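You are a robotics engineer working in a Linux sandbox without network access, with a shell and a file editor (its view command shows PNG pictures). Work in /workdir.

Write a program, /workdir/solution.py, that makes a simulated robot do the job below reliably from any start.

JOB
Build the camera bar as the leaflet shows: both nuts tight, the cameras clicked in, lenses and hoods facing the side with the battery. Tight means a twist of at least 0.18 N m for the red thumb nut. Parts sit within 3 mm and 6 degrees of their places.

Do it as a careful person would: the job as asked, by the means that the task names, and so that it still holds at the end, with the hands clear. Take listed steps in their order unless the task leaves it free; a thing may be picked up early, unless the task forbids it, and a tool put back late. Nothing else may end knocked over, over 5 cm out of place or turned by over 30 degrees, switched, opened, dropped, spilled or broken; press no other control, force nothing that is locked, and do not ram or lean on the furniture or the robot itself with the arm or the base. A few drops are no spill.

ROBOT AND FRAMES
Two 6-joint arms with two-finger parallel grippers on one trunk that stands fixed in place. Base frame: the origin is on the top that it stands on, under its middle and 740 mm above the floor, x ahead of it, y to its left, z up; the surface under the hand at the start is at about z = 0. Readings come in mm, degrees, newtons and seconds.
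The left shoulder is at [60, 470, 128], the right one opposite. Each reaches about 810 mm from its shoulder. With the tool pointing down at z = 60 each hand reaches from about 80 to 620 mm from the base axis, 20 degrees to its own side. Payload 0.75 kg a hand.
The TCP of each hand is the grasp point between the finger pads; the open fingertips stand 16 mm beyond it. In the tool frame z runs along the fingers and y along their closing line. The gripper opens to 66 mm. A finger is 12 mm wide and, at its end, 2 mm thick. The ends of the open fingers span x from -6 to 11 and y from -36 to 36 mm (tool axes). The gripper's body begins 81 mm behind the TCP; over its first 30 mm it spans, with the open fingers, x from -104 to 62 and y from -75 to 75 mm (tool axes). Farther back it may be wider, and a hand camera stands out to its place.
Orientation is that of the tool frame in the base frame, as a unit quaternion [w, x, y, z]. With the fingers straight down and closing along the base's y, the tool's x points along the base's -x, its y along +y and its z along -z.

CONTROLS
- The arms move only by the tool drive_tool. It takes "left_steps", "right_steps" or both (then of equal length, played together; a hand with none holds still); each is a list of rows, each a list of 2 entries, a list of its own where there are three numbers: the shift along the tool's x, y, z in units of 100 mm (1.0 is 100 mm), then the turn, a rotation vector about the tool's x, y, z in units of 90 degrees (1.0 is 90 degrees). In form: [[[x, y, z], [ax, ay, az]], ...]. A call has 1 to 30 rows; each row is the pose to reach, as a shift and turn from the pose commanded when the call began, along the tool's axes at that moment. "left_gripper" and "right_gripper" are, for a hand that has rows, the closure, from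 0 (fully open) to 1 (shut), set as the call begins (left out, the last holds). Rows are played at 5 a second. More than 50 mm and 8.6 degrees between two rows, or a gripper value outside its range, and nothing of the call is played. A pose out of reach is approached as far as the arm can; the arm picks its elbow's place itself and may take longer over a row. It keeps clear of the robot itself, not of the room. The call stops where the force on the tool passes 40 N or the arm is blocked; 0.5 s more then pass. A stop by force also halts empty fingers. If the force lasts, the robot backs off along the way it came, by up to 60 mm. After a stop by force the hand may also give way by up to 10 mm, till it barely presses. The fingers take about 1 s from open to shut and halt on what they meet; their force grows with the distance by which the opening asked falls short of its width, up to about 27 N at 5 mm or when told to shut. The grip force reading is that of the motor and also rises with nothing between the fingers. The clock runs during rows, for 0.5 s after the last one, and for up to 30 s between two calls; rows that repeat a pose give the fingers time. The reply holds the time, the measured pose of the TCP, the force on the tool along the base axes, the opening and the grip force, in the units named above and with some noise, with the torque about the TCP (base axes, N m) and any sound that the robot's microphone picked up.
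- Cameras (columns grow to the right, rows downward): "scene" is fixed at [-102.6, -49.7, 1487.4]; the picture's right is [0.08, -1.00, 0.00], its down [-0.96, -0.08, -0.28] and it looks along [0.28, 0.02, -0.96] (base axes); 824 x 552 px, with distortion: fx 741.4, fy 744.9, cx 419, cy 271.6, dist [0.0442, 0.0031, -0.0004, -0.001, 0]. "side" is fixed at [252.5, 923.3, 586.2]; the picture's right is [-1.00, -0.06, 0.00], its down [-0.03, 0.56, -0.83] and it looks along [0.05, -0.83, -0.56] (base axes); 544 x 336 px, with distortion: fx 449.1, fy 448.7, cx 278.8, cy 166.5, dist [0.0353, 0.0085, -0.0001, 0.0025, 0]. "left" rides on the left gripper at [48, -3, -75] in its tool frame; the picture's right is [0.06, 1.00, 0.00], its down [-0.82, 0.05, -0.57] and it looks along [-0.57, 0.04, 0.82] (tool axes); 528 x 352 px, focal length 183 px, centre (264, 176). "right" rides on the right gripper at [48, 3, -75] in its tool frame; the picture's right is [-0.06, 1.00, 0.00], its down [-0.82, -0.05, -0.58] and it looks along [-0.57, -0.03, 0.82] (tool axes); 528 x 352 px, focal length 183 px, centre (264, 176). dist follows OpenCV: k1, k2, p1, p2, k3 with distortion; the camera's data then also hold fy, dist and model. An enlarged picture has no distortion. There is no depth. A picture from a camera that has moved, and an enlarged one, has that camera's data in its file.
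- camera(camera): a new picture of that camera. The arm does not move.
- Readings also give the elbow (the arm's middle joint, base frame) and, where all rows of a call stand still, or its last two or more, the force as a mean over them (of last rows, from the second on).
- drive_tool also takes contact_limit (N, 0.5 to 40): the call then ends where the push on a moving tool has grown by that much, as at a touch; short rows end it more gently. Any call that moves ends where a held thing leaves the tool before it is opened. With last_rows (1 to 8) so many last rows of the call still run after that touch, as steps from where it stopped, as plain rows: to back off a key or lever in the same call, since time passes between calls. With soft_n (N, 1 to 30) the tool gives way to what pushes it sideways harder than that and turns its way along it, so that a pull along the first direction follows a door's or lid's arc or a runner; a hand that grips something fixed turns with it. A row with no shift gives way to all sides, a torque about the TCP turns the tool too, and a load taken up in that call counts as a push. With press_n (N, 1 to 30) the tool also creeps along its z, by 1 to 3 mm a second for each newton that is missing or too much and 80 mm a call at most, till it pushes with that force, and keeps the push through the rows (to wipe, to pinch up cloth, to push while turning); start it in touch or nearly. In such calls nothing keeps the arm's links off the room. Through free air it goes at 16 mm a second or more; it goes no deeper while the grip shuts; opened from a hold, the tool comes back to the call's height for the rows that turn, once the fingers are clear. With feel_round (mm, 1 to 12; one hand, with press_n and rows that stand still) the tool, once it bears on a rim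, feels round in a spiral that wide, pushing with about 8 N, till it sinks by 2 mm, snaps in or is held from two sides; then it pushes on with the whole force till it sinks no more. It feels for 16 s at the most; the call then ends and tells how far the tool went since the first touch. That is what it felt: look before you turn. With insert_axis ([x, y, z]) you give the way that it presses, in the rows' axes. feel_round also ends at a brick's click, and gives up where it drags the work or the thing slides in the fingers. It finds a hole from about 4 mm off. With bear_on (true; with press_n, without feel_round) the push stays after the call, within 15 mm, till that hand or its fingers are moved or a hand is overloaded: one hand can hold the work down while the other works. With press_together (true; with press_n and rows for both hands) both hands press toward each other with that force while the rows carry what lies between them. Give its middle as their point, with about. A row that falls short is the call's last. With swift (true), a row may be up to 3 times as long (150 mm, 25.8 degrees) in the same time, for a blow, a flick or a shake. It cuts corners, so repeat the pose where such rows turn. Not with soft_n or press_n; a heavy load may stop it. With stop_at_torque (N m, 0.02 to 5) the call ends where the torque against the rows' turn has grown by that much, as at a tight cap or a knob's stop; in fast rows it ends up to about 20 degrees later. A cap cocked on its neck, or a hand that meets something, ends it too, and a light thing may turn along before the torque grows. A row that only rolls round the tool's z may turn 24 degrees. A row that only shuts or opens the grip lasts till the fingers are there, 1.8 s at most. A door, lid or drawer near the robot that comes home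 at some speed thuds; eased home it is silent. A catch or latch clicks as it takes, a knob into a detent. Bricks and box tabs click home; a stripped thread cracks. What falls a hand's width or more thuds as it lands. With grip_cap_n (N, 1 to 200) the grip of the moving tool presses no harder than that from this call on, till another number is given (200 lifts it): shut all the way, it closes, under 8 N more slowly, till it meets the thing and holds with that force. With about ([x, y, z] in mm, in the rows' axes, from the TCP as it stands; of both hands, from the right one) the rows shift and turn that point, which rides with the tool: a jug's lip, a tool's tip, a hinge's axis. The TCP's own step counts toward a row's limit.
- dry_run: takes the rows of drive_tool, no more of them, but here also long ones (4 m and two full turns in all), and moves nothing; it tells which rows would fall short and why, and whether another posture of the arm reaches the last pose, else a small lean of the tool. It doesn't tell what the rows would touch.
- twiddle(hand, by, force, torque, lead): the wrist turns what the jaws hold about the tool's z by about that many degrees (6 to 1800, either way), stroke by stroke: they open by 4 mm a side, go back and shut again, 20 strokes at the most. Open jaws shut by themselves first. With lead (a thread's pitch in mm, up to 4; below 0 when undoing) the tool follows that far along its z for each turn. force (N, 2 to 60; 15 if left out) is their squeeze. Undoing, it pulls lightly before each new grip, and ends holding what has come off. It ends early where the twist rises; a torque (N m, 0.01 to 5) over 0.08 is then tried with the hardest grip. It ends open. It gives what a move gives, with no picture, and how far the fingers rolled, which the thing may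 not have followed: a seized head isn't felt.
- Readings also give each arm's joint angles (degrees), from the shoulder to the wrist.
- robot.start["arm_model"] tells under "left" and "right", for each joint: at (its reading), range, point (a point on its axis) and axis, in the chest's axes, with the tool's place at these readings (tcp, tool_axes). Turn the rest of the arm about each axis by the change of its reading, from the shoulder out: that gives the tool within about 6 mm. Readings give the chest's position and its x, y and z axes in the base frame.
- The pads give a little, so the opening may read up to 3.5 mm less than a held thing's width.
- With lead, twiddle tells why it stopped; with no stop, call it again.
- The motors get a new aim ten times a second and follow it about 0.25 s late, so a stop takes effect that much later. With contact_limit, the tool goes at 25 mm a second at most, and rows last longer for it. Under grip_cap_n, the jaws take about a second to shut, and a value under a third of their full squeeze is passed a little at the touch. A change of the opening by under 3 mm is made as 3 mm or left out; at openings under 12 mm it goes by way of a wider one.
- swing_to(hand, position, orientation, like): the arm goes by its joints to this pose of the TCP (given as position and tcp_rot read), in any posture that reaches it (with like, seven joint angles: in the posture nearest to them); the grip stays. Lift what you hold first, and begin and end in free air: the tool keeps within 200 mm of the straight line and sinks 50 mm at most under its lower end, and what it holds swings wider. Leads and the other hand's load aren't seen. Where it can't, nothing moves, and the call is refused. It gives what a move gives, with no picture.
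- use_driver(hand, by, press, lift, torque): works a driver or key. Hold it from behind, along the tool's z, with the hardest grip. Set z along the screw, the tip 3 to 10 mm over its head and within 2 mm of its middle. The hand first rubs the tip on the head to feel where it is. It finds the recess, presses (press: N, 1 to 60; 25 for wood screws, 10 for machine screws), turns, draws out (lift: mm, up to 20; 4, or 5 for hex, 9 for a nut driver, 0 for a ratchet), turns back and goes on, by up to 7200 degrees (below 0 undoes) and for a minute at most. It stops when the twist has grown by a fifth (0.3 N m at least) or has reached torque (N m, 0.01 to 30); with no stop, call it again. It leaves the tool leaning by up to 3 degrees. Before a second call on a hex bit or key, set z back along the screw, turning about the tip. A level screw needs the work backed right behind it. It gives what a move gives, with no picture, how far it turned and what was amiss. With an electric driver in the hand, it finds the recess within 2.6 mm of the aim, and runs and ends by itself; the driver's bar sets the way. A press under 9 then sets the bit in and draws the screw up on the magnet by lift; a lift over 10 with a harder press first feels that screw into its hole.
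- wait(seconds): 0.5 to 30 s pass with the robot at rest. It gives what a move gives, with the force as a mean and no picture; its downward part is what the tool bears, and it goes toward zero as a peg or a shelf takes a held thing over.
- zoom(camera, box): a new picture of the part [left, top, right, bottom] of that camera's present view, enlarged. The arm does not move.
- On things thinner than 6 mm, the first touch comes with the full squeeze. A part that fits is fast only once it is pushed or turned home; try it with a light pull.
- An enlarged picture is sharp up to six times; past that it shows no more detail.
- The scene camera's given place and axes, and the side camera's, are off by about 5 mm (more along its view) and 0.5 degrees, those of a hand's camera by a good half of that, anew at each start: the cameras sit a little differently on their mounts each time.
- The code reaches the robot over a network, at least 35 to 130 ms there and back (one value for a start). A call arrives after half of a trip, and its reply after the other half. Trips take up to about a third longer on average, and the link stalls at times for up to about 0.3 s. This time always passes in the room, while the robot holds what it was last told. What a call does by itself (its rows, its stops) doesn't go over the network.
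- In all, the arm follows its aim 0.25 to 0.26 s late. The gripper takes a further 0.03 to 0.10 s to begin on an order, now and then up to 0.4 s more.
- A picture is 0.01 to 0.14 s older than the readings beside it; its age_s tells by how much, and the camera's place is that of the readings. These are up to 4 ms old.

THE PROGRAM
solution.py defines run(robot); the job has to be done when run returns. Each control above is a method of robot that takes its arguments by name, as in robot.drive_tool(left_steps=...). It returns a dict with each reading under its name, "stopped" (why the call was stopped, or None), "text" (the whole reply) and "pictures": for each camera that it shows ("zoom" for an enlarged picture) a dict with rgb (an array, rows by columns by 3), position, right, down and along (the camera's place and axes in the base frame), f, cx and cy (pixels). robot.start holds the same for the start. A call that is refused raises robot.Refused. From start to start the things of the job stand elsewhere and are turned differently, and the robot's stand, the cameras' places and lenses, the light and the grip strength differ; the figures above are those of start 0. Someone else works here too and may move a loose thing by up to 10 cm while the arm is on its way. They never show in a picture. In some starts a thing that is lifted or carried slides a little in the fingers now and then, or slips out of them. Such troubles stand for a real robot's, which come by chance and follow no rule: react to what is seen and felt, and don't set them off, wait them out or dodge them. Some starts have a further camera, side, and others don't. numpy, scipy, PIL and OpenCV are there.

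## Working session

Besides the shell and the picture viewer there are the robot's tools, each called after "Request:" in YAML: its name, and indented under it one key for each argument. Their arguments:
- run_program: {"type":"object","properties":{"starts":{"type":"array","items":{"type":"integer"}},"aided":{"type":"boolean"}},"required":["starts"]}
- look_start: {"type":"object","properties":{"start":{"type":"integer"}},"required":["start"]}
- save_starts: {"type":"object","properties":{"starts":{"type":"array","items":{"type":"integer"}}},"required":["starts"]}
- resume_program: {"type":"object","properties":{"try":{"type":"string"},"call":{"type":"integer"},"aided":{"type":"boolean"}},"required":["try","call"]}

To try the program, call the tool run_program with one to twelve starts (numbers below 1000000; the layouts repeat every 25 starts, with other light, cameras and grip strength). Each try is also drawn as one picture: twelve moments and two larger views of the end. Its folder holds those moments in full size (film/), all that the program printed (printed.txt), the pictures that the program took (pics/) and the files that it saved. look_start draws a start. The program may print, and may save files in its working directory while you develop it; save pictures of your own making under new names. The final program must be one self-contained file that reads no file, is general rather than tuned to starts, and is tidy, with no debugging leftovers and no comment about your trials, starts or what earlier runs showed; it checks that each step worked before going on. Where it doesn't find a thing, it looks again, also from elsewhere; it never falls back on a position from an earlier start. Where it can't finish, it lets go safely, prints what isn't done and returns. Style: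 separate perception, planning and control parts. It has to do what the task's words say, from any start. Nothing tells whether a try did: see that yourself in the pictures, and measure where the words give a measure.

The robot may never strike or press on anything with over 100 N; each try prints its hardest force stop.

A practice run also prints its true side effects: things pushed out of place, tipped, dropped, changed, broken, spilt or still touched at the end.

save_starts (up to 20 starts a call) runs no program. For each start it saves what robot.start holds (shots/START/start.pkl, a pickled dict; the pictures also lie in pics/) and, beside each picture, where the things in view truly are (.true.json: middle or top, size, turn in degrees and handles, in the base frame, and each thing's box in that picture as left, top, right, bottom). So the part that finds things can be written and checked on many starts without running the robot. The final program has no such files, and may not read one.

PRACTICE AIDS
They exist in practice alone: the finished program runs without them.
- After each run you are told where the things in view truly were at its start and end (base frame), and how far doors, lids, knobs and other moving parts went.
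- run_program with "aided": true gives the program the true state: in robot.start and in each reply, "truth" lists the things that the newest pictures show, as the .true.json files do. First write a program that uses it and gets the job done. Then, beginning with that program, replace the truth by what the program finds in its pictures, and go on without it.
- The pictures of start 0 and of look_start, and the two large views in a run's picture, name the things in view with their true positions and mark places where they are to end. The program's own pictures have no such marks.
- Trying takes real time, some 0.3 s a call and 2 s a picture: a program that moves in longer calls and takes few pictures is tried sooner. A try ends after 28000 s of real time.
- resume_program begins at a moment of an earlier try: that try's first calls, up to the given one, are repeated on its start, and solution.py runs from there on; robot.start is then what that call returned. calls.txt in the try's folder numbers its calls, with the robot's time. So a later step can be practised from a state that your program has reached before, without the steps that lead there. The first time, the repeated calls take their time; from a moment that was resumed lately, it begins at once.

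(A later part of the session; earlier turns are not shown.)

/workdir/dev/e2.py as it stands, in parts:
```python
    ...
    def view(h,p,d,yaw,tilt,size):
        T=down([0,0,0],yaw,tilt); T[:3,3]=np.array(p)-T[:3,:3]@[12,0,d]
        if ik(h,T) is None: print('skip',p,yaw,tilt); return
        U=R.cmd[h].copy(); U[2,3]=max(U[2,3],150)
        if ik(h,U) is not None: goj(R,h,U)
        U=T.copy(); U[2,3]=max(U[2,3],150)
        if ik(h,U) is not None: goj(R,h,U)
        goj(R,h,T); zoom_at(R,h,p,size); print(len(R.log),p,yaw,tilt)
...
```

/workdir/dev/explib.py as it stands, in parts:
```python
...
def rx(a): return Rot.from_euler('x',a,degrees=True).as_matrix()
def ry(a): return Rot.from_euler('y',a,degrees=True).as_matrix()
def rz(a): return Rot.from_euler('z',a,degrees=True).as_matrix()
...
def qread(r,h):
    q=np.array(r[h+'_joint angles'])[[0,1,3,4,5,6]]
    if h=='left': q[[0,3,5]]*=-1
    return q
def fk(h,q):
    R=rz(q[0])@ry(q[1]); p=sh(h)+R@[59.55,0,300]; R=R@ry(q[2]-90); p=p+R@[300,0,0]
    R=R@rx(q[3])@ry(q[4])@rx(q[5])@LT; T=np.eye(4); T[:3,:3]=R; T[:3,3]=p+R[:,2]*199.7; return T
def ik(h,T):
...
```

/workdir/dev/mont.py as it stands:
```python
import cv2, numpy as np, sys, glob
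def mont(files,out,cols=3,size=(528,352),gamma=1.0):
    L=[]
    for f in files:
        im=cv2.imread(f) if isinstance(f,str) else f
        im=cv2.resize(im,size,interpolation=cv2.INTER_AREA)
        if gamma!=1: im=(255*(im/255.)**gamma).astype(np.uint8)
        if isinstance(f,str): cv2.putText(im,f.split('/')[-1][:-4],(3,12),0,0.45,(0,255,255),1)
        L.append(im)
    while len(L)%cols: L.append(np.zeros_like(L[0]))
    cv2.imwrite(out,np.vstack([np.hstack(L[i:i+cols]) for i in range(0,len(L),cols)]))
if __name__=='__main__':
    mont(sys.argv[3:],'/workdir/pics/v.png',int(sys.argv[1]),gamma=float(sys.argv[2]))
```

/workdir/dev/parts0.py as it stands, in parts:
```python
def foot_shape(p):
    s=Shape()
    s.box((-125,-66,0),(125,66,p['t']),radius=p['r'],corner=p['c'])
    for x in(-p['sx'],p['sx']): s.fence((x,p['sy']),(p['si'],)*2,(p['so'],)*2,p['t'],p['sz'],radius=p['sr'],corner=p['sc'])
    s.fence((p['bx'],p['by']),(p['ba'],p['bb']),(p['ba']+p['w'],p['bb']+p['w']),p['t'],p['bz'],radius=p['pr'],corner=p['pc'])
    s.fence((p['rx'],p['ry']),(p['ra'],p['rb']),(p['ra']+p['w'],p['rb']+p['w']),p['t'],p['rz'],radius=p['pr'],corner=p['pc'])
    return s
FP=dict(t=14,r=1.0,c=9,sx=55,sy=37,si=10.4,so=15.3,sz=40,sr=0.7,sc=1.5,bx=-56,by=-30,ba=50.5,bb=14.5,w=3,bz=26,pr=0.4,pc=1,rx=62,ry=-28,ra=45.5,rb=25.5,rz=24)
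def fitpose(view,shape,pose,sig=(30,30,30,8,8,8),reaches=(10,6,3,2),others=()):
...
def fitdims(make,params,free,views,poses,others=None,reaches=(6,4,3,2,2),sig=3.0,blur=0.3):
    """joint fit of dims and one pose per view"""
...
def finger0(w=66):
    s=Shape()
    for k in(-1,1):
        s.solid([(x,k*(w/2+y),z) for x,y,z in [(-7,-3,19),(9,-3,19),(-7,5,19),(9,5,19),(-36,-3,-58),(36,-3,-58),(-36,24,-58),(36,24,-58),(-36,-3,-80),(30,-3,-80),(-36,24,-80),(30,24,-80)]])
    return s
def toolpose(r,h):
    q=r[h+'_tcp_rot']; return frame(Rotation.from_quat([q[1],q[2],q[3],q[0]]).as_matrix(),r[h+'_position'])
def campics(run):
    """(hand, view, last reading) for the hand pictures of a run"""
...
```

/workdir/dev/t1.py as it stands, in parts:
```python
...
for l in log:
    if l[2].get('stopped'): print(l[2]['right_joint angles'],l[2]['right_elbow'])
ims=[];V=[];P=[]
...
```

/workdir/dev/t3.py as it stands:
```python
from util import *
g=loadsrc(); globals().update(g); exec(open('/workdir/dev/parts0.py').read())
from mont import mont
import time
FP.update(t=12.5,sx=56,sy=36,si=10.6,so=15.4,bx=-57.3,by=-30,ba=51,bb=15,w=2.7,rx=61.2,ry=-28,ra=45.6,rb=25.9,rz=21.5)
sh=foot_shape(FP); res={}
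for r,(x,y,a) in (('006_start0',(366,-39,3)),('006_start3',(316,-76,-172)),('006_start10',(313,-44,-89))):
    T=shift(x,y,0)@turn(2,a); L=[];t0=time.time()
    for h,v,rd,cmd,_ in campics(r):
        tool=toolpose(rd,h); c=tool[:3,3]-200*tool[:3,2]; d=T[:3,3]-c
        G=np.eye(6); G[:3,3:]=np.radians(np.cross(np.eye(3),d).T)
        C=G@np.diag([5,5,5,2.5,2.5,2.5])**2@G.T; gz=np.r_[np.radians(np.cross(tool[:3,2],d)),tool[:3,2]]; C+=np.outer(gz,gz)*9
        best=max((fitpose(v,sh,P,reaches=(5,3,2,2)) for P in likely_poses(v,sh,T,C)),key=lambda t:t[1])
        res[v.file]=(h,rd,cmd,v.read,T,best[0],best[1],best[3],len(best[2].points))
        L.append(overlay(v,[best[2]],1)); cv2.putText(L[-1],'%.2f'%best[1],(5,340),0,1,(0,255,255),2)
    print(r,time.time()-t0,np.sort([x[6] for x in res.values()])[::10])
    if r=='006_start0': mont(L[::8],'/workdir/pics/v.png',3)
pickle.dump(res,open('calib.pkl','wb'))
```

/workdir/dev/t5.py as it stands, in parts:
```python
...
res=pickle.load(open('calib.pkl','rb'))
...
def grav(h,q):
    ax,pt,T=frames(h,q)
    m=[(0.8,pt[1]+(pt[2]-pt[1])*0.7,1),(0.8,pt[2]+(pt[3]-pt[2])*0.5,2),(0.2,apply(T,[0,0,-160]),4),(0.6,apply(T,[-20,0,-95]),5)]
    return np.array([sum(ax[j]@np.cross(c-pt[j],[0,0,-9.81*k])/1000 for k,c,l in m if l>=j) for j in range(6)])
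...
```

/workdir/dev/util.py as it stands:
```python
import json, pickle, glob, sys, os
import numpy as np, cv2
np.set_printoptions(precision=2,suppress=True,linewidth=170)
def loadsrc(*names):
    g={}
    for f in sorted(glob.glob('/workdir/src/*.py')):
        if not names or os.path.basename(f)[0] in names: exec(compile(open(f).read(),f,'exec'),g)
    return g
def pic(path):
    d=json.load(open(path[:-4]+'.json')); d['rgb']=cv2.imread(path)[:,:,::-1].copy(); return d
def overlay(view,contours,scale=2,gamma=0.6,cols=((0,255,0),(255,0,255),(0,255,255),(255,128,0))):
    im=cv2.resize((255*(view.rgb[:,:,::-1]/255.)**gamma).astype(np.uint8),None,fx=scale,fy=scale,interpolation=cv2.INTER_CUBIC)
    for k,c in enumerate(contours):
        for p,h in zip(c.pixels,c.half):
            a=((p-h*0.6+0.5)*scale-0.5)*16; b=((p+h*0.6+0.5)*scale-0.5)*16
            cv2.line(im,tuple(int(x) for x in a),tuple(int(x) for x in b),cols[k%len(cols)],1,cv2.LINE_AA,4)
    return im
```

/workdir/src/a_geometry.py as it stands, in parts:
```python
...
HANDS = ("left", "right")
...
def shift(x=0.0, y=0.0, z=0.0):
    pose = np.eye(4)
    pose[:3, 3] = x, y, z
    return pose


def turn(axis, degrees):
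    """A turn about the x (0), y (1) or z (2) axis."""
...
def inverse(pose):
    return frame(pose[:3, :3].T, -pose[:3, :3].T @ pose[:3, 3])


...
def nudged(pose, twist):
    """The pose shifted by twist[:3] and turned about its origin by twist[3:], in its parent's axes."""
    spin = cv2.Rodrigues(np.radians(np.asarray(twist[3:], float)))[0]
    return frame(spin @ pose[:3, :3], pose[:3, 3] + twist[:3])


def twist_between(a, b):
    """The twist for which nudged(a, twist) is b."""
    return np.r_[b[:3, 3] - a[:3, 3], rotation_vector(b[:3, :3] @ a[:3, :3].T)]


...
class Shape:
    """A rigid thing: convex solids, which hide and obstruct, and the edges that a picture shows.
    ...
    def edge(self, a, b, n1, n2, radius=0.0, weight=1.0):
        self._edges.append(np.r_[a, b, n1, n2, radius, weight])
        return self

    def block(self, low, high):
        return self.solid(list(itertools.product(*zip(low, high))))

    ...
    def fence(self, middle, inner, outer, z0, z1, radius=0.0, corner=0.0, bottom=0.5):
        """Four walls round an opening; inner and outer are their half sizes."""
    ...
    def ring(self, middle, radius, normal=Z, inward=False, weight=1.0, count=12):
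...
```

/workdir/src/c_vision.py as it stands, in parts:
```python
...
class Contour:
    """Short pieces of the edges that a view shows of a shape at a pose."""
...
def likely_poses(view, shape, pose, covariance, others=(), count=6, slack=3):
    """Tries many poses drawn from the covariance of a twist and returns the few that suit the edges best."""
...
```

View /workdir/pics/v1.png

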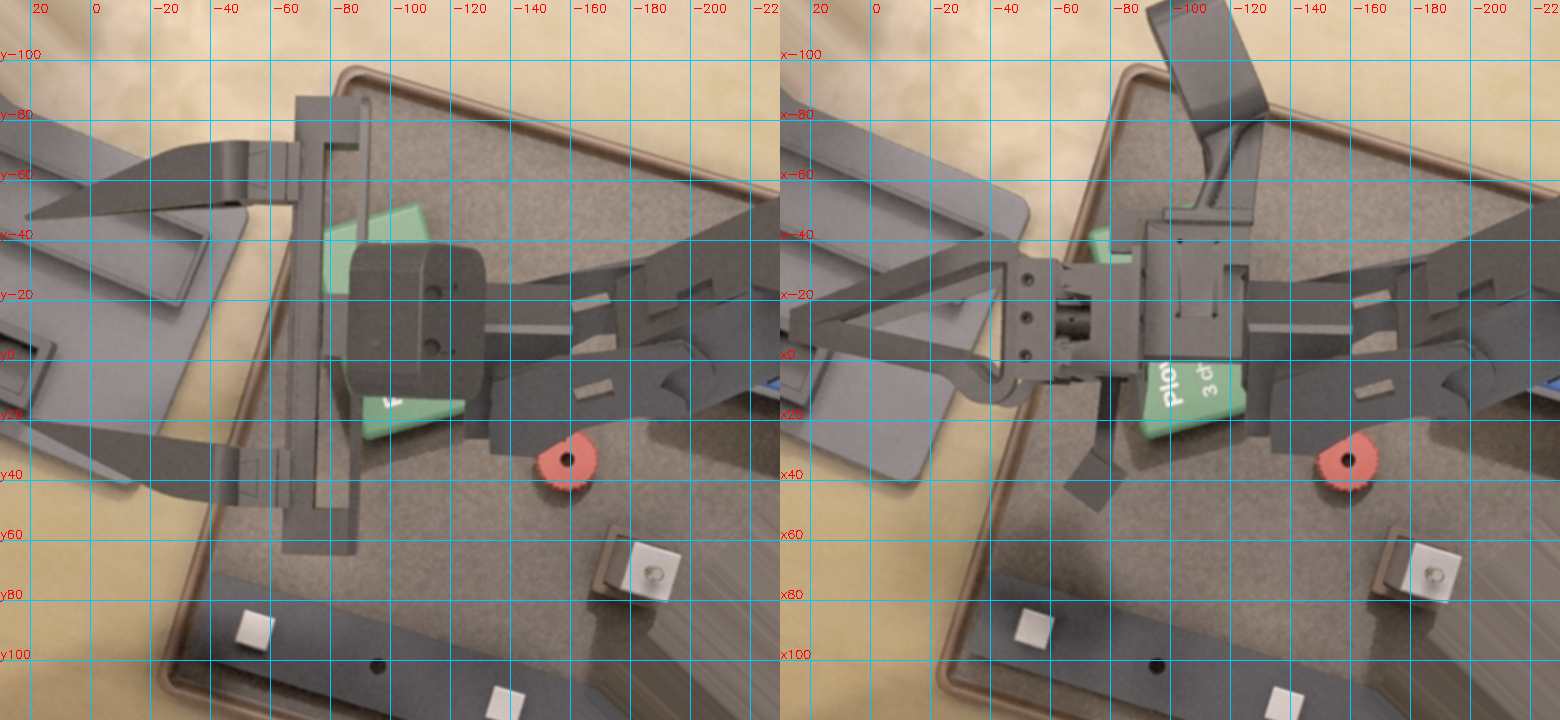

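View /workdir/pics/v.png

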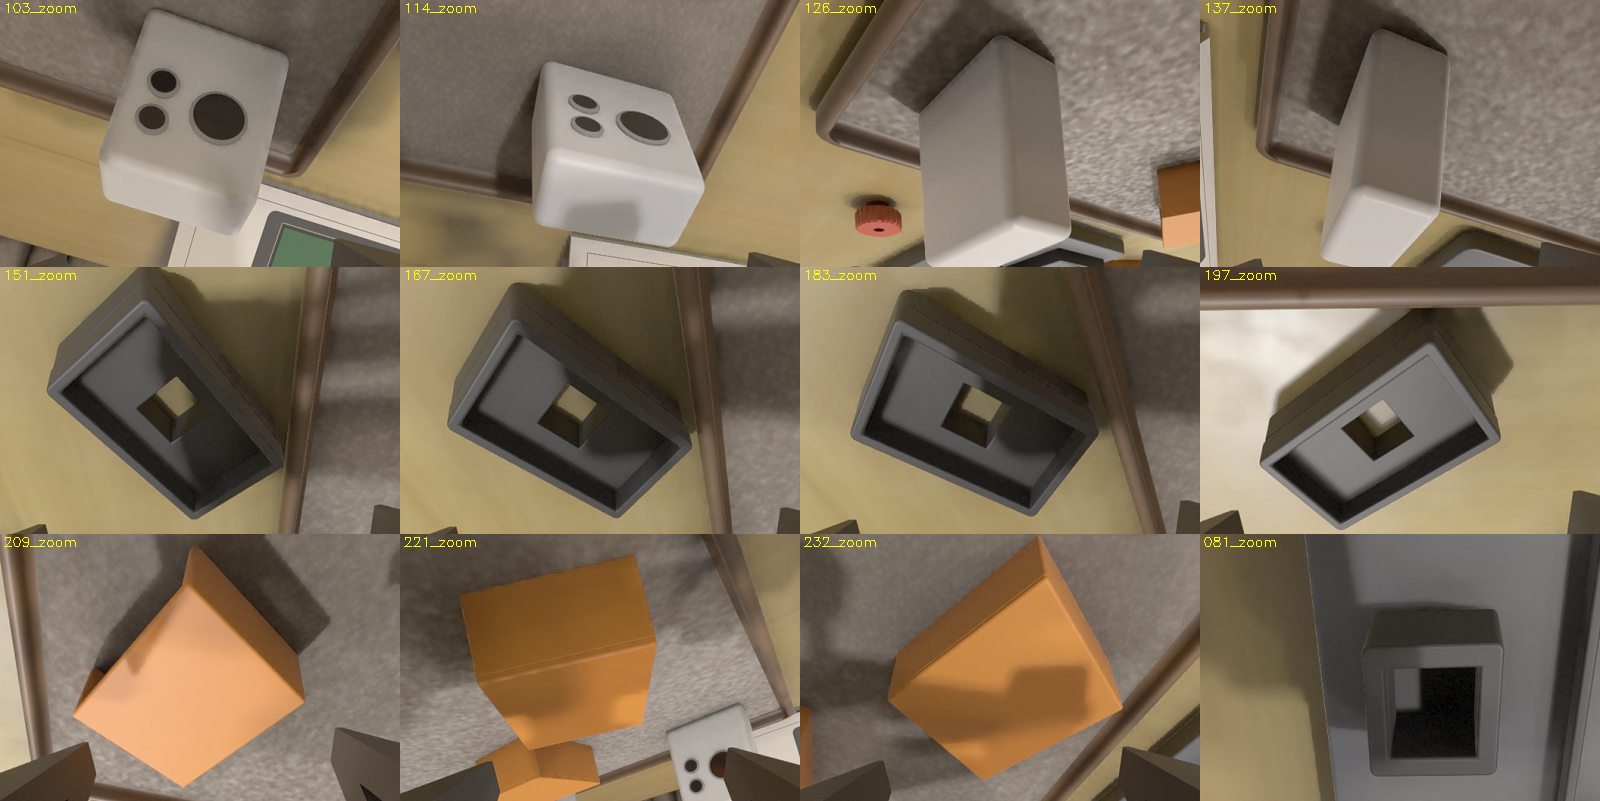

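```bash
cd /workdir/dev; cat > t7.py <<'EOF'
from util import *
g=loadsrc(); globals().update(g); exec(open('/workdir/dev/parts0.py').read())
from mont import mont
FP.update(t=12,sx=56,sy=36,si=10.5,so=15.4,sz=40,bx=-59,by=-30,ba=51,bb=15,w=2.5,rx=60.3,ry=-28,ra=46,rb=26,rz=21,bz=25,r=0.6)
sh=foot_shape(FP); V=[];P=[]
def coarse(v,sh,T,rd,h):
    tool=toolpose(rd,h); c=tool[:3,3]-200*tool[:3,2]; d=T[:3,3]-c
    G=np.eye(6); G[:3,3:]=np.radians(np.cross(np.eye(3),d).T)
    C=G@np.diag([5,5,5,2.5,2.5,2.5])**2@G.T; gz=np.r_[np.radians(np.cross(tool[:3,2],d)),tool[:3,2]]; C+=np.outer(gz,gz)*9
    return max((fitpose(v,sh,P,reaches=(5,3,2,2)) for P in likely_poses(v,sh,T,C,count=12)),key=lambda t:t[1])
for run,(x,y,a),idx in (('005_start0',(366,-39,3),[6,7,8]),('007_start5',(321,-50,-93),[*range(10),*range(33,39)])):
    cp=campics(run); cp=cp[4:] if run[2]=='7' else cp
    for i in idx:
        h,v,rd,_,_=cp[2*i]; z=cp[2*i+1][1]
        b=coarse(v,sh,shift(x,y,0)@turn(2,a),rd,h); b2=fitpose(z,sh,b[0],reaches=(10,6,4,3),sig=(2,2,2,1,1,1))
        V.append(z);P.append(b2[0])
free='t sx sy si so bx by ba bb w bz rx ry ra rb rz'.split()
p,P,sd=fitdims(foot_shape,FP,free,V,P,reaches=(10,8,8,6,6,5,5,4,4,3,3,3))
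print({k:(float(round(p[k],2))) for k in sd})
p,P,sd=fitdims(foot_shape,p,free+'sz r sr pr c sc'.split(),V,P,reaches=(4,4,3,3,3,2,2),sig=0.3)
print({k:(float(round(p[k],2))) for k in sd})
mont([overlay(V[i],[Contour(V[i],foot_shape(p),P[i])],2) for i in (0,2,9,14)],'/workdir/pics/v.png',2,(792,528))
EOF
python3 t7.py
```

```text
{'t': 13.9, 'sx': 56.22, 'sy': 36.18, 'si': 10.68, 'so': 15.33, 'bx': -60.2, 'by': -30.16, 'ba': 51.06, 'bb': 14.99, 'w': 2.66, 'bz': 27.81, 'rx': 60.26, 'ry': -28.16, 'ra': 46.06, 'rb': 25.99, 'rz': 23.87}
{'t': 13.74, 'sx': 56.08, 'sy': 36.07, 'si': 10.66, 'so': 15.29, 'bx': -60.07, 'by': -30.05, 'ba': 50.92, 'bb': 14.89, 'w': 2.65, 'bz': 27.4, 'rx': 60.07, 'ry': -28.08, 'ra': 45.9, 'rb': 25.87, 'rz': 23.45, 'sz': 39.41, 'r': 1.64, 'sr': 0.49, 'pr': 0.08, 'c': 8.36, 'sc': 1.75}
```

View /workdir/pics/v.png

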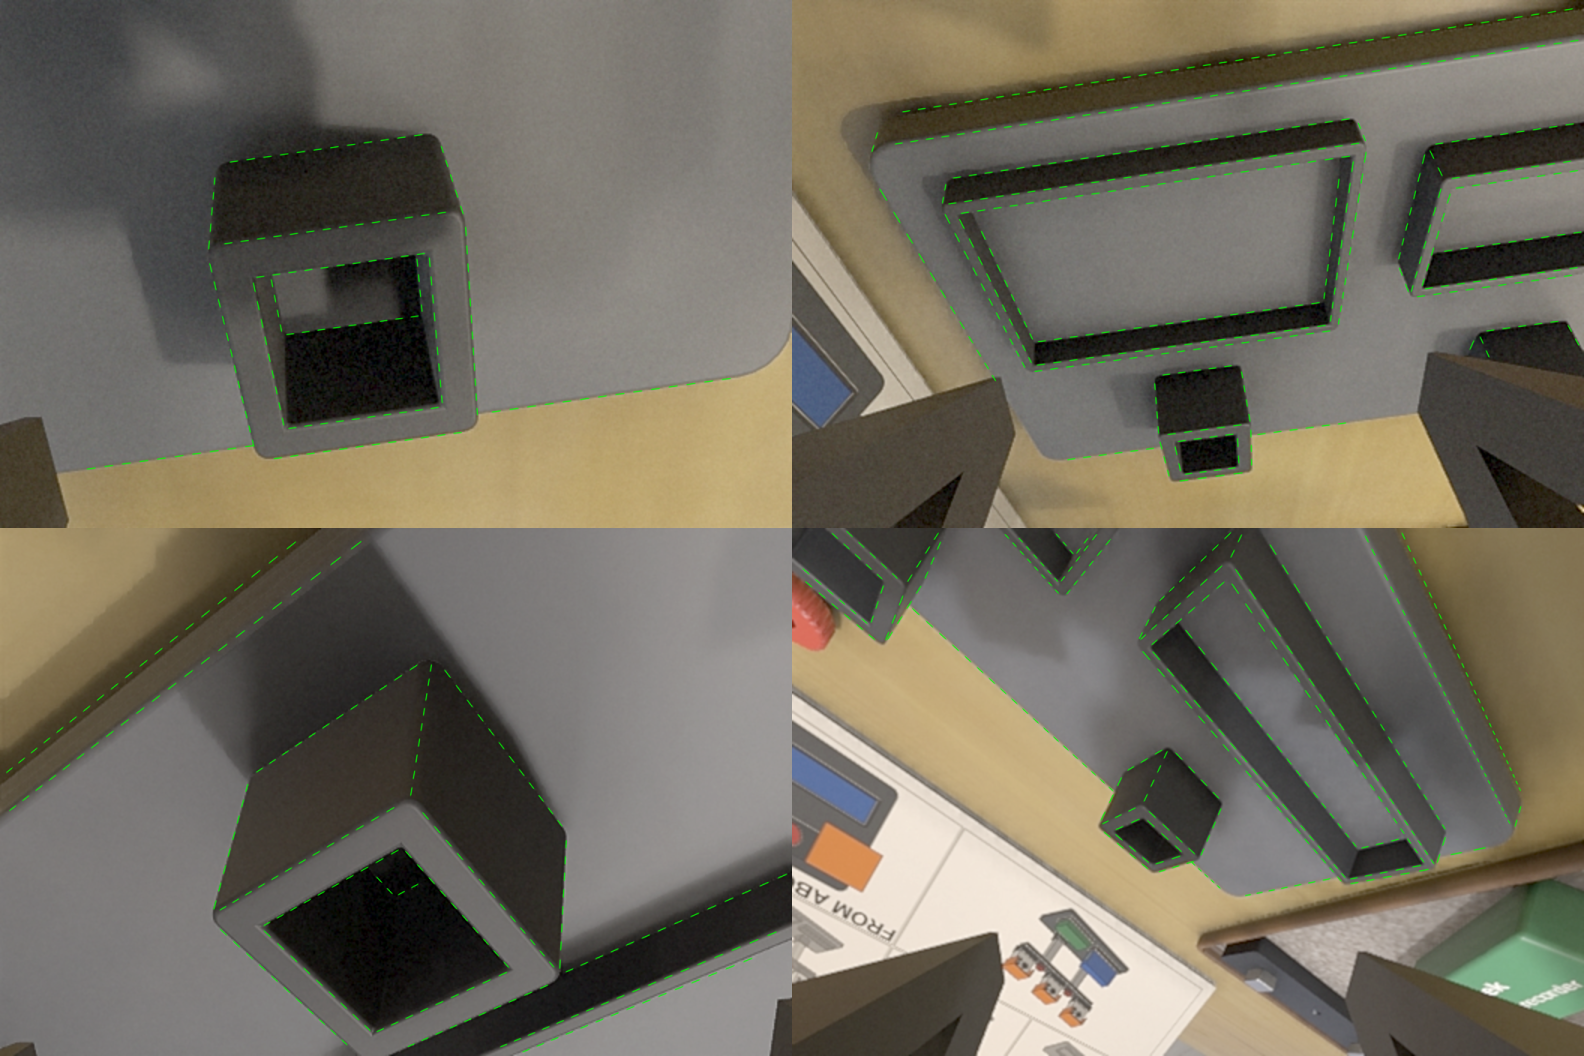

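```bash
cd /workdir/dev; cat >> parts0.py <<'EOF'
FP.update(t=14,sx=56,sy=36,si=10.6,so=15.3,sz=40,bx=-60,by=-30,ba=50.9,bb=14.9,w=2.65,rx=60,ry=-28,ra=45.9,rb=25.9,rz=24,bz=28,r=1.6,sr=0.5,pr=0.1,c=8.4,sc=1.7)
def coarse(v,sh,T,rd,h):
    tool=toolpose(rd,h); c=tool[:3,3]-200*tool[:3,2]; d=T[:3,3]-c
    G=np.eye(6); G[:3,3:]=np.radians(np.cross(np.eye(3),d).T)
    C=G@np.diag([5,5,5,2.5,2.5,2.5])**2@G.T; gz=np.r_[np.radians(np.cross(tool[:3,2],d)),tool[:3,2]]; C+=np.outer(gz,gz)*9
    return max((fitpose(v,sh,P,reaches=(5,3,2,2)) for P in likely_poses(v,sh,T,C,count=12)),key=lambda t:t[1])
EOF
sed -i '/^FP.update/d' t3.py; sed -i "s/^    if r=='006_start0'.*//" t3.py; python3 t3.py
cat > t5b.py <<'EOF'
exec(open('t5.py').read().split("for run in")[0])
def fkx(h,q,L):
    R=E.rz(q[0])@E.ry(q[1]); p=E.sh(h)+R@[59.55,0,300+L[0]]; R=R@E.ry(q[2]-90); p=p+R@[300+L[1],0,0]
    R=R@E.rx(q[3])@E.ry(q[4])@E.rx(q[5])@E.LT; T=np.eye(4); T[:3,:3]=R; T[:3,3]=p+R[:,2]*199.7; return T
for run in ('006_start0','006_start3','006_start10'):
  for hand in HANDS:
    D=[]
    for f,(h,rd,cmd,cam,T,P,sc,H,n) in res.items():
        if run+'/' in f and h==hand and sc>0.7:
            tool=toolpose(rd,h); q=E.ik(h,tool)
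            if q is None: q=E.qread(rd,h)
            D.append((q,inverse(E.fk(h,q))@cam,cam,T,P,np.linalg.cholesky(np.linalg.inv(np.linalg.inv(H)+np.diag([.1,.1,.1,.03,.03,.03])**2)).T,grav(h,q),f))
    def resid(x,raw=False):
        out=[]
        for q,M,cam,T,P,L,tau,f in D:
            C=fkx(hand,q+x[:6]+x[6:12]*tau+x[24:30]*np.tanh(tau/0.03)+x[30:36]*np.sin(np.radians(q))+x[36:42]*np.cos(np.radians(q)),x[22:24])@nudged(M,x[12:18])
            F=nudged(T,np.array([x[18],x[19],x[21],0,0,x[20]]))
            tw=twist_between(P,cam@inverse(C)@F); out.append(tw if raw else L@tw)
        return np.array(out)
    b=[*range(6),*range(12,21)]
    for name,free in (('offs',b),('+z',b+[21]),('+flex',b+[*range(6,12)]),('+links',b+[22,23]),('+play',b+[*range(24,30)]),('+sin',b+[*range(30,42)])):
        sg=np.r_[[5]*6,[2]*6,[4]*3,[.5]*3,5,5,1,5,3,3,[1]*18]
        def f(y):
            x=np.zeros(42); x[free]=y; return np.r_[resid(x).ravel(),y/sg[free]]
        s=least_squares(f,np.zeros(len(free)),loss='soft_l1'); x=np.zeros(42); x[free]=s.x
        print(run,hand,name,'cost %.0f'%s.cost,*(('rms',np.sqrt((resid(x,True)**2).mean(0)),x[free]) if name=='offs' else (x[free][15:],)))
EOF
python3 t5b.py
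```

```text
006_start0 27.321686506271362 [0.75 0.77 0.78 0.79 0.79 0.8  0.81 0.82 0.83]
006_start3 29.984121084213257 [0.74 0.76 0.77 0.78 0.78 0.79 0.79 0.8  0.8  0.8  0.81 0.81 0.82 0.82 0.82 0.83 0.84 0.85]
006_start10 27.54431390762329 [0.74 0.76 0.77 0.77 0.78 0.78 0.79 0.79 0.79 0.79 0.79 0.8  0.8  0.8  0.8  0.8  0.81 0.81 0.81 0.82 0.82 0.82 0.83 0.83 0.83 0.84 0.85]
006_start0 left offs cost 158 rms [0.52 0.56 1.14 1.15 0.22 0.09] [-0.51  0.04  0.13  0.16 -2.56 -3.77 -0.02 -1.79  0.07  0.15  0.15  0.09  4.28 -3.26 -0.66]
006_start0 left +z cost 147 [-1.95]
006_start0 left +flex cost 149 [-0.    0.01 -0.01 -0.08 -0.11  0.03]
006_start0 left +links cost 153 [ 0.84 -0.05]
006_start0 left +play cost 152 [-0.    0.    0.   -0.02 -0.02 -0.01]
006_start0 left +sin cost 146 [ 0.07  0.16  0.01  0.02  0.   -0.01 -0.   -0.18 -0.11  0.02 -0.06 -0.  ]
006_start0 right offs cost 297 rms [0.99 0.57 1.68 1.24 0.75 0.25] [-1.9  -0.28  0.13  3.79  2.39 -1.8  -4.61 -2.73  5.39 -0.1   0.06  0.13 -4.4  -1.04 -1.  ]
006_start0 right +z cost 272 [-3.47]
006_start0 right +flex cost 277 [-0.   -0.   -0.12 -0.38 -0.28  0.19]
006_start0 right +links cost 287 [-1.01 -0.62]
006_start0 right +play cost 293 [ 0.   -0.01  0.   -0.03 -0.    0.03]
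006_start0 right +sin cost 275 [-0.21  0.18 -0.08  0.04 -0.06  0.03  0.04  0.54  0.02  0.19 -0.09 -0.01]
006_start3 left offs cost 241 rms [0.76 2.03 1.59 1.1  0.53 0.33] [-0.04 -0.05  0.02  0.75  1.53 -0.6  -2.57 -1.68  4.55 -0.    0.02  0.15 -1.44  0.56  0.48]
006_start3 left +z cost 217 [-3.06]
006_start3 left +flex cost 227 [-0.    0.03 -0.01 -0.06 -0.03 -0.03]
006_start3 left +links cost 236 [-0.01 -0.81]
006_start3 left +play cost 235 [ 0.   -0.   -0.   -0.03 -0.01 -0.03]
006_start3 left +sin cost 225 [ 0.01  0.1   0.05  0.02 -0.08 -0.03 -0.05 -0.22  0.03  0.01 -0.05  0.02]
006_start3 right offs cost 272 rms [0.51 0.52 1.32 0.67 0.73 0.18] [-1.19 -0.11 -0.54  2.75  1.92  0.24 -2.76  3.33  0.54  0.13 -0.11 -0.07 -0.34  0.42 -0.12]
006_start3 right +z cost 268 [-1.33]
006_start3 right +flex cost 264 [-0.    0.01 -0.09  0.02  0.01 -0.9 ]
006_start3 right +links cost 266 [-0.87 -0.3 ]
006_start3 right +play cost 269 [ 0.   -0.   -0.02 -0.01 -0.02 -0.06]
006_start3 right +sin cost 252 [-0.03  0.1  -0.11 -0.13 -0.19 -0.01  0.06  0.22  0.04  0.19  0.04  0.02]
006_start10 left offs cost 201 rms [0.72 0.61 1.05 0.26 0.79 0.16] [ 0.28  0.08 -0.44 -2.17 -1.16  3.19  0.39 -1.96 -6.5   0.17 -0.09  0.12  3.2  -3.77 -0.5 ]
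006_start10 left +z cost 191 [-1.59]
006_start10 left +flex cost 180 [ 0.    0.02  0.01 -0.19 -0.16  0.14]
006_start10 left +links cost 188 [ 0.52 -1.06]
006_start10 left +play cost 189 [-0.    0.01 -0.02 -0.04 -0.03 -0.03]
006_start10 left +sin cost 172 [-0.09  0.17 -0.02  0.16  0.21 -0.01 -0.04 -0.08 -0.15  0.03  0.03  0.03]
006_start10 right offs cost 366 rms [1.38 0.64 2.71 0.97 1.74 0.34] [-1.51 -0.37  0.14  2.74  3.18  5.75  0.32 -0.32 -0.63 -0.03 -0.1   0.16 -4.44 -1.49 -0.92]
006_start10 right +z cost 357 [-1.83]
006_start10 right +flex cost 332 [-0.    0.01 -0.19 -0.31 -0.18 -0.09]
006_start10 right +links cost 355 [-1.44 -1.11]
006_start10 right +play cost 353 [-0.   -0.01  0.01 -0.04 -0.05 -0.01]
006_start10 right +sin cost 322 [-0.32  0.3  -0.26  0.13  0.21 -0.01  0.12  0.97 -0.    0.13 -0.05  0.03]
```

```bash
cd /workdir; cat >> src/a_geometry.py <<'EOF'

# ======================================================================================
# GEOMETRY: the arms
# ======================================================================================

class Kinematics:
    """One arm: waist, shoulder, elbow, forearm roll, wrist pitch and tool roll."""

    UPPER_ARM, FOREARM, HAND = np.array([59.55, 0.0, 300.0]), 300.0, 199.7
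    LINK_TO_TOOL = np.array([[0.0, 0.0, 1.0], [0.0, 1.0, 0.0], [-1.0, 0.0, 0.0]])
    LOW = np.array([-150.0, -60.0, 22.0, -110.0, 8.0, -166.0])
    HIGH = np.array([150.0, 66.0, 160.0, 110.0, 119.0, 166.0])

    def __init__(self, hand, start):
        model = start["arm_model"][hand]
        self.hand = hand
        self.shoulder = np.array(start["chest position"]).round() + model["point"][1]
        sense = np.sign(model["axis"][0][2])
        self.senses = np.array([sense, 1, 1, sense, 1, sense])

    def joints(self, reading):
        return np.array(reading[self.hand + "_joint angles"])[[0, 1, 3, 4, 5, 6]] * self.senses

    @staticmethod
    def _spin(axis, degrees):
        c, s = np.cos(np.radians(degrees)), np.sin(np.radians(degrees))
        i, j = (axis + 1) % 3, (axis + 2) % 3
        matrix = np.zeros(np.shape(degrees) + (3, 3))
        matrix[..., axis, axis] = 1
        matrix[..., i, i], matrix[..., i, j], matrix[..., j, i], matrix[..., j, j] = c, -s, s, c
        return matrix

    def links(self, q):
        """The upper arm's knee, the elbow, the wrist and the tool's pose, for any array of joint angles."""
        q = np.asarray(q, float)
        axes = self._spin(2, q[..., 0]) @ self._spin(1, q[..., 1])
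        knee, elbow = self.shoulder + axes[..., 2] * self.UPPER_ARM[2], self.shoulder + axes @ self.UPPER_ARM
        axes = axes @ self._spin(1, q[..., 2] - 90)
        wrist = elbow + axes[..., 0] * self.FOREARM
        axes = axes @ self._spin(0, q[..., 3]) @ self._spin(1, q[..., 4]) @ self._spin(0, q[..., 5]) @ self.LINK_TO_TOOL
        tool = np.zeros(q.shape[:-1] + (4, 4))
        tool[..., :3, :3], tool[..., :3, 3], tool[..., 3, 3] = axes, wrist + axes[..., 2] * self.HAND, 1
        return knee, elbow, wrist, tool

    def forward(self, q):
        return self.links(q)[3]

    def solve(self, tool):
        """The joint angles for any array of tool poses; a pose beyond reach gives a stretched elbow."""
        wrist = tool[..., :3, 3] - tool[..., :3, 2] * self.HAND - self.shoulder
        upper, fore = np.linalg.norm(self.UPPER_ARM), self.FOREARM
        crook = np.degrees(np.arctan2(self.UPPER_ARM[0], self.UPPER_ARM[2]))
        span = np.clip(np.linalg.norm(wrist, axis=-1), 20.0, upper + fore - 1e-6)
        rise = np.degrees(np.arctan2(wrist[..., 2], np.hypot(wrist[..., 0], wrist[..., 1])))
        waist = np.degrees(np.arctan2(wrist[..., 1], wrist[..., 0]))
        shoulder = 90 - rise - crook - np.degrees(np.arccos((upper ** 2 + span ** 2 - fore ** 2) / (2 * upper * span)))
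        elbow = 180 + crook - np.degrees(np.arccos((upper ** 2 + fore ** 2 - span ** 2) / (2 * upper * fore)))
        forearm = self._spin(2, waist) @ self._spin(1, shoulder + elbow - 90)
        m = np.swapaxes(forearm, -1, -2) @ tool[..., :3, :3] @ self.LINK_TO_TOOL.T
        hand = np.degrees([np.arctan2(m[..., 1, 0], -m[..., 2, 0]), np.arccos(np.clip(m[..., 0, 0], -1, 1)),
                           np.arctan2(m[..., 0, 1], m[..., 0, 2])])
        return np.stack([waist, shoulder, elbow, *hand], axis=-1)

    def room(self, q):
        """How many degrees the tightest joint has left; below zero where the pose is not to be used."""
        return np.minimum(q - self.LOW, self.HIGH - q).min(axis=-1)

EOF
cat > src/d_calibration.py <<'EOF'

# ======================================================================================
# PERCEPTION: where the hands and the cameras truly are
# ======================================================================================

class Calibration:
    """Estimates the joints' offsets and the cameras' mounts from sightings of the foot."""

    SLICES = {"left": slice(0, 12), "right": slice(12, 24), "scene": slice(24, 30), "foot": slice(30, 33)}
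    ARM_SPREAD = [1.5, 0.5, 0.5, 2.5, 2.5, 3.5, 3.5, 3.5, 4.0, 0.25, 0.25, 0.25]
    SPREAD = np.array(ARM_SPREAD * 2 + [5.0, 5.0, 10.0, 0.5, 0.5, 0.5] + [30.0, 30.0, 5.0])
    JITTER = np.diag([0.25, 0.25, 0.4, 0.08, 0.08, 0.06]) ** 2

    def __init__(self, kinematics):
        self.kinematics = kinematics
        self.values, self.covariance = np.zeros(len(self.SPREAD)), np.diag(self.SPREAD ** 2)
        self.foot_guess, self.sightings = np.eye(4), []

    def offsets(self, hand):
        return self.values[self.SLICES[hand]][:6]

    def correction(self, hand, joints, values=None):
        """What turns a pose on the hand as it is read into the true one."""
        offsets = (self.values if values is None else values)[self.SLICES[hand]][:6]
        true, read = self.kinematics[hand].forward([joints + offsets, joints])
        return true @ inverse(read)

    def camera(self, view, values=None):
        own = (self.values if values is None else values)[self.SLICES[view.camera]]
        if view.camera == "scene":
            return nudged(view.read, own)
        return self.correction(view.camera, view.joints, values) @ view.read @ nudged(np.eye(4), own[6:])

    def foot(self, values=None):
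        x, y, yaw = (self.values if values is None else values)[self.SLICES["foot"]]
        return nudged(self.foot_guess, np.array([x, y, 0, 0, 0, yaw]))

    def _seen(self, view, values):
        return view.read @ inverse(self.camera(view, values)) @ self.foot(values)

    def _jacobian(self, view):
        here = self._seen(view, self.values)
        jacobian = np.zeros((6, len(self.values)))
        for k in itertools.chain(*(range(s.start, s.stop) for s in (self.SLICES[view.camera], self.SLICES["foot"]))):
            moved = self.values.copy()
            moved[k] += 0.01
            jacobian[:, k] = twist_between(here, self._seen(view, moved)) / 0.01
        return here, jacobian

    def foot_doubt(self, view):
        """The covariance of the twist by which the foot may seem to be off in this view."""
        jacobian = self._jacobian(view)[1]
        return jacobian @ self.covariance @ jacobian.T + 4 * self.JITTER

    def add(self, view, foot, information):
        """Takes in the pose at which the view shows the foot, with the information matrix of its twist."""
        weight = np.linalg.inv(np.linalg.inv(information) + self.JITTER)
        self.sightings.append((view, view.read @ inverse(view.pose) @ foot, weight))
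        for _ in range(4):
            normal, pull = np.diag(self.SPREAD ** -2), -self.values / self.SPREAD ** 2
            for seen_in, seen, weight in self.sightings:
                expected, jacobian = self._jacobian(seen_in)
                miss = twist_between(expected, seen)
                trust = weight / (1 + miss @ weight @ miss / 40)
                normal, pull = normal + jacobian.T @ trust @ jacobian, pull + jacobian.T @ trust @ miss
            self.covariance = np.linalg.inv(normal)
            self.values = self.values + self.covariance @ pull

EOF
cd dev; cat >> parts0.py <<'EOF'
START=pickle.load(open('/workdir/shots/0/start.pkl','rb')); KIN={h:Kinematics(h,START) for h in HANDS}
def prep(c,cal):
    h,v,rd=c[:3]; v.camera=h; v.joints=KIN[h].joints(rd); v.pose=cal.camera(v); v.tool=cal.correction(h,v.joints)@toolpose(rd,h); v.blockers=[(finger0(rd[h+'_width']),v.tool)]; return v
EOF
cat > t8.py <<'EOF'
from util import *
g=loadsrc(); globals().update(g); exec(open('/workdir/dev/parts0.py').read())
from mont import mont
sh=foot_shape(FP); out={}
for run,(x,y,a),idx in (('005_start0',(366,-39,3),[6,7,8]),('007_start5',(321,-50,-93),[*range(10),*range(33,39)])):
    cp=campics(run); cp=cp[4:] if run[2]=='7' else cp
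    cal=Calibration(KIN); cal.foot_guess=shift(x,y,0)@turn(2,a); cal.SPREAD=cal.SPREAD.copy(); cal.SPREAD[30:]=.4
    if run[2]=='5':
        cp6=campics('006_start0'); res=pickle.load(open('calib.pkl','rb'))
        for c in cp6[::3]:
            v=prep(c,cal); r=res[v.file]; v.pose=v.read; cal.add(v,r[5],r[7])
    for i in idx:
        v=prep(cp[2*i],cal); z=prep(cp[2*i+1],cal); T=cal.foot()
        b=max((fitpose(v,sh,P,reaches=(5,3,2,2)) for P in likely_poses(v,sh,T,cal.foot_doubt(v))),key=lambda t:t[1]); b2=fitpose(z,sh,b[0],reaches=(6,4,3,2),sig=(2,2,2,1,1,1))
        print(v.camera,'%.2f %.2f'%(b[1],b2[1]),twist_between(T,b2[0]),twist_between(b[0],b2[0]))
        cal.add(z,b2[0],b2[3])
    print(cal.values); print(np.sqrt(np.diag(cal.covariance))); out[run]=cal.values
pickle.dump(out,open('calvals.pkl','wb'))
EOF
python3 t8.py
```

```text
right 0.79 0.80 [ 0.54  0.47 -0.23  0.03 -0.3  -0.11] [ 0.11 -0.05  0.42  0.28 -0.06 -0.04]
right 0.82 0.82 [ 0.35  0.62 -0.09  0.18 -0.31 -0.1 ] [ 0.06 -0.02  0.19  0.03 -0.03 -0.02]
right 0.75 0.79 [ 0.66 -0.25 -0.4   0.03 -0.31 -0.11] [ 0.03 -0.31  0.11 -0.24 -0.06 -0.04]
[-0.94  0.11  0.25  0.14 -2.47 -3.51 -2.02  2.08 -1.37  0.28 -0.12 -0.11 -2.33 -0.2   0.04  3.75  2.45 -1.79 -2.8   0.54  6.74  0.03  0.13  0.1   0.    0.    0.    0.
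  0.    0.   -0.88 -3.42 -1.28]
[ 0.03  0.07  0.08  0.02  0.04  0.26  0.32  0.38  0.29  0.05  0.15  0.21  0.03  0.06  0.08  0.02  0.05  0.26  0.3   0.24  0.3   0.04  0.15  0.21  5.    5.   10.    0.5
  0.5   0.5   0.28  0.24  0.05]
right 0.79 0.82 [-6.24 12.35 -1.33  1.92  1.26 -1.06] [ 0.   -0.05  0.39  0.11 -0.11  0.03]
right 0.79 0.83 [ 1.53 -2.72 -2.09  0.15  0.37 -0.14] [ 0.06  0.12  0.25  0.23 -0.11  0.03]
right 0.76 0.82 [-0.85  0.46 -0.68  0.15  0.15  0.11] [-0.15  0.    0.22  0.13  0.23  0.01]
right 0.80 0.82 [-0.46 -0.04  0.73  0.03 -0.38  0.01] [ 0.41  0.16  0.82  0.36 -0.46 -0.05]
right 0.81 0.83 [-2.27 -1.84 -0.52  0.11 -0.25  0.16] [ 0.05 -0.07 -0.03  0.1   0.1  -0.03]
right 0.82 0.82 [ 0.43 -0.49  0.3   0.12 -0.2   0.08] [ 0.22  0.03  0.26  0.06  0.04 -0.09]
right 0.75 0.69 [-0.18 -0.23  0.17  0.23  0.3   0.4 ] [ 0.07 -0.1   0.97  0.42  0.    0.23]
right 0.82 0.74 [ 0.15 -0.47  0.36 -0.45 -0.13 -0.2 ] [ 0.22 -0.57  0.48 -0.38 -0.19 -0.09]
right 0.84 0.74 [ 0.36 -0.08  0.54  0.59 -0.33  0.09] [ 0.3   0.08  0.73  0.58 -0.48  0.06]
right 0.83 0.81 [ 0.72 -0.09  0.27  0.08 -0.07  0.03] [-0.03  0.2   0.11  0.18 -0.25  0.1 ]
left 0.77 0.80 [-5.86 -2.08  7.08 -2.21  2.14 -2.11] [-0.03  0.04  0.17 -0.06 -0.1  -0.04]
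left 0.79 0.76 [ 3.16  5.95 -1.36 -0.25  0.15 -0.5 ] [-0.52 -0.02  0.53  0.04  0.25  0.08]
left 0.75 0.80 [ 0.92  0.84  1.16 -0.23  0.06 -0.09] [ 0.55  0.11  0.66 -0.15 -0.08  0.28]
left 0.77 0.79 [ 0.62 -0.92 -0.17  0.1  -0.23  0.13] [-0.46  0.41  0.61  0.14  0.45 -0.02]
left 0.80 0.80 [-0.17  0.34 -0.79 -0.05 -0.02  0.08] [ 0.03  0.   -0.01  0.09  0.01  0.09]
left 0.78 0.75 [ 0.63  0.    1.21 -0.    0.14 -0.12] [-0.23 -0.68 -0.08 -0.07  0.07 -0.06]
[ -1.78   0.46  -0.48   4.18  -0.46  -4.77  -1.65   0.2   -1.52  -0.06   0.21   0.13   0.92   0.63  -0.57  -2.52   0.54   1.25  -0.13  -0.15 -11.41   0.    -0.1   -0.06
   0.     0.     0.     0.     0.     0.    -1.03  -0.54  -0.45]
[ 0.04  0.07  0.09  0.04  0.05  0.27  0.37  0.41  0.24  0.05  0.16  0.21  0.04  0.08  0.1   0.04  0.06  0.27  0.29  0.27  0.23  0.04  0.15  0.21  5.    5.   10.    0.5
  0.5   0.5   0.33  0.27  0.11]
```

```bash
cd /workdir/dev; cat > t9.py <<'EOF'
from util import *
g=loadsrc(); globals().update(g); exec(open('/workdir/dev/parts0.py').read())
from mont import mont
vals=pickle.load(open('calvals.pkl','rb')); CP={}
for run in vals:
    cal=Calibration(KIN); cal.values=vals[run]; cp=campics(run); cp=cp[4:] if run[2]=='7' else cp
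    CP[run[2]]=[prep(c,cal) for c in cp]
def cradle(p):
    s=Shape(); s.fence((0,0),(p['ia'],p['ib']),(p['a'],p['b']),p['f'],20,p['r'],p['c'],bottom=0)
    s.fence((0,0),(p['h'],)*2,(p['a'],p['b']),0,p['f'],p['r'],p['c']); return s
def camera(p):
    s=Shape().box((-26,-p['b'],0),(26,p['b'],62),p['r'])
    for x,z,r in((p['x1'],p['z1'],p['r1']),(p['x2'],p['z2'],p['r2']),(p['x2'],p['z3'],p['r2'])): s.ring(np.array([x,-p['b']-0.3,z]),r,-Y)
    return s
def hood(p):
    a,b,w,t=p['a'],p['b'],p['w'],p['t']; s=Shape().box((-a,-b,27-t),(a,b,27),p['r'],bottom=0,sides=0)
    s.edge((-a+w,-b,27-t),(a-w,-b,27-t),-Y,-Z)
    for k in(-1,1):
        s.block((k*a,-b,0),(k*(a-w),b,27-t)); s.edge((k*a,-b,0),(k*a,b,0),k*X,-Z); s.edge((k*(a-w),-b,0),(k*(a-w),b-w,0),-k*X,-Z)
        s.edge((k*a,-b,0),(k*a,-b,27),k*X,-Y); s.edge((k*a,b,0),(k*a,b,27),k*X,Y); s.edge((k*(a-w),-b,0),(k*(a-w),-b,27-t),-k*X,-Y)
    s.block((-a,b-w,0),(a,b,27-t)); s.edge((-a,b,0),(a,b,0),Y,-Z); return s
def rail(p):
    s=Shape().box((-134,-18,0),(134,18,p['t']),p['r'],p['c'])
    for x in(-p['px'],0,p['px']): s.box((x-p['p'],-p['p'],p['t']),(x+p['p'],p['p'],p['h']),p['pr'])
    for x in(-56,56): s.ring(np.array([x,0,p['t']]),p['hr'],inward=True,count=8)
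    return s
def upright(p):
    s=Shape().box((-10,-10,0),(10,10,p['t']),p['r']); s.rod(0,0,p['sr'],p['t'],p['h']-0.7); s.ring(np.array([0,0,p['h']]),p['sr']-0.7,count=8); return s
def nut(p):
    s=Shape().rod(0,0,p['r'],p['z'],14.5).rod(0,0,p['hub'],0,p['z']); s.ring(np.array([0,0,15]),p['r2']).ring(np.array([0,0,15]),p['h'],inward=True,count=8).ring(np.array([0,0,p['z']]),p['r'],-Z); return s
def bat(p): return Shape().box((-14,-50,0),(14,50,64),p['r'])
def rec(p): return Shape().box((-45,-25,0),(45,25,28),p['r'])
J=dict(cradle=(cradle,dict(a=29.4,b=17.4,ia=26.5,ib=14.5,f=8,h=6.3,r=.6,c=1.5),[('7',i,(186,-323,0,-54)) for i in range(17,25)],'b ia ib f h r c'),
 camera=(camera,dict(b=14,r=3,x1=-9,z1=40,r1=9,x2=13,z2=47,z3=33,r2=4.5),[('7',i,(455,-253,4,-90)) for i in range(10,17)],'r x1 z1 r1 x2 z2 z3 r2'),
 hood=(hood,dict(a=29.4,b=25,w=3,t=3,r=.6),[('7',i,(304,-261,4,150)) for i in range(25,33)]+[('5',i,(365,-295,4,-90)) for i in(2,3,4)],'b w t r'),
 rail=(rail,dict(t=14,r=.6,c=5,px=112,p=6,h=21,pr=.5,hr=3.4),[('7',i,(428,249,4,-88)) for i in range(39,49)]+[('5',i,(462,315,4,-90)) for i in(10,11,12)],'t r px p pr hr'),
 upright=(upright,dict(t=100,r=.3,sr=3,h=126),[('7',i,(354,281,4,-88)) for i in range(44,49)]+[('5',12,(390,350,4,-90))],'t r sr'),
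 nut=(nut,dict(r=12.8,r2=12,z=5,hub=8,h=3),[('7',i,(321,239,4,0)) for i in range(49,52)]+[('5',9,(352,271,4,0))],'r2 z h hub'),
 bat=(bat,dict(r=4),[('5',i,(294,369,4,-87)) for i in(13,14,15)],'r'),rec=(rec,dict(r=3),[('5',16,(54,295,0,-101))],'r'))
L=[]
for name,(mk,p0,items,free) in J.items():
    V=[];P=[]
    for r,i,(x,y,z,a) in items:
        v=CP[r][2*i+1]; T=shift(x,y,z)@turn(2,a); C=np.diag([3,3,1.5,.5,.5,1.])**2
        b=max((fitpose(v,mk(p0),Q,reaches=(10,7,5,4),sig=(3,3,1.5,.4,.4,1)) for Q in likely_poses(v,mk(p0),T,C,slack=5)),key=lambda t:t[1]); V.append(v); P.append(b[0])
    p,P,sd=fitdims(mk,p0,free.split(),V,P,reaches=(12,10,8,8,6,6,5,4,4,3,3),sig=1.5)
    print(name,{k:(float(round(p[k],2))) for k in sd})
    for i in {'cradle':[7],'camera':[0],'hood':[8],'rail':[11],'upright':[1],'nut':[0]}.get(name,[]): L.append(overlay(V[i],[Contour(V[i],mk(p),P[i])],1))
mont(L,'/workdir/pics/v.png',3)
EOF
python3 t9.py
```

```text
cradle {'b': 17.36, 'ia': 26.79, 'ib': 14.74, 'f': 11.09, 'h': 7.48, 'r': 0.32, 'c': 2.28}
camera {'r': 4.54, 'x1': -6.94, 'z1': 35.86, 'r1': 9.84, 'x2': 12.85, 'z2': 43.85, 'z3': 29.97, 'r2': 5.52}
hood {'b': 24.71, 'w': 2.55, 't': 2.1, 'r': -0.03}
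rail {'t': 11.82, 'r': -0.23, 'px': 110.15, 'p': 6.84, 'pr': 0.44, 'hr': 3.41}
upright {'t': 100.06, 'r': 0.32, 'sr': 2.92}
nut {'r2': 11.81, 'z': 6.25, 'h': 3.14, 'hub': 8.0}
bat {'r': 4.81}
rec {'r': 2.42}
```

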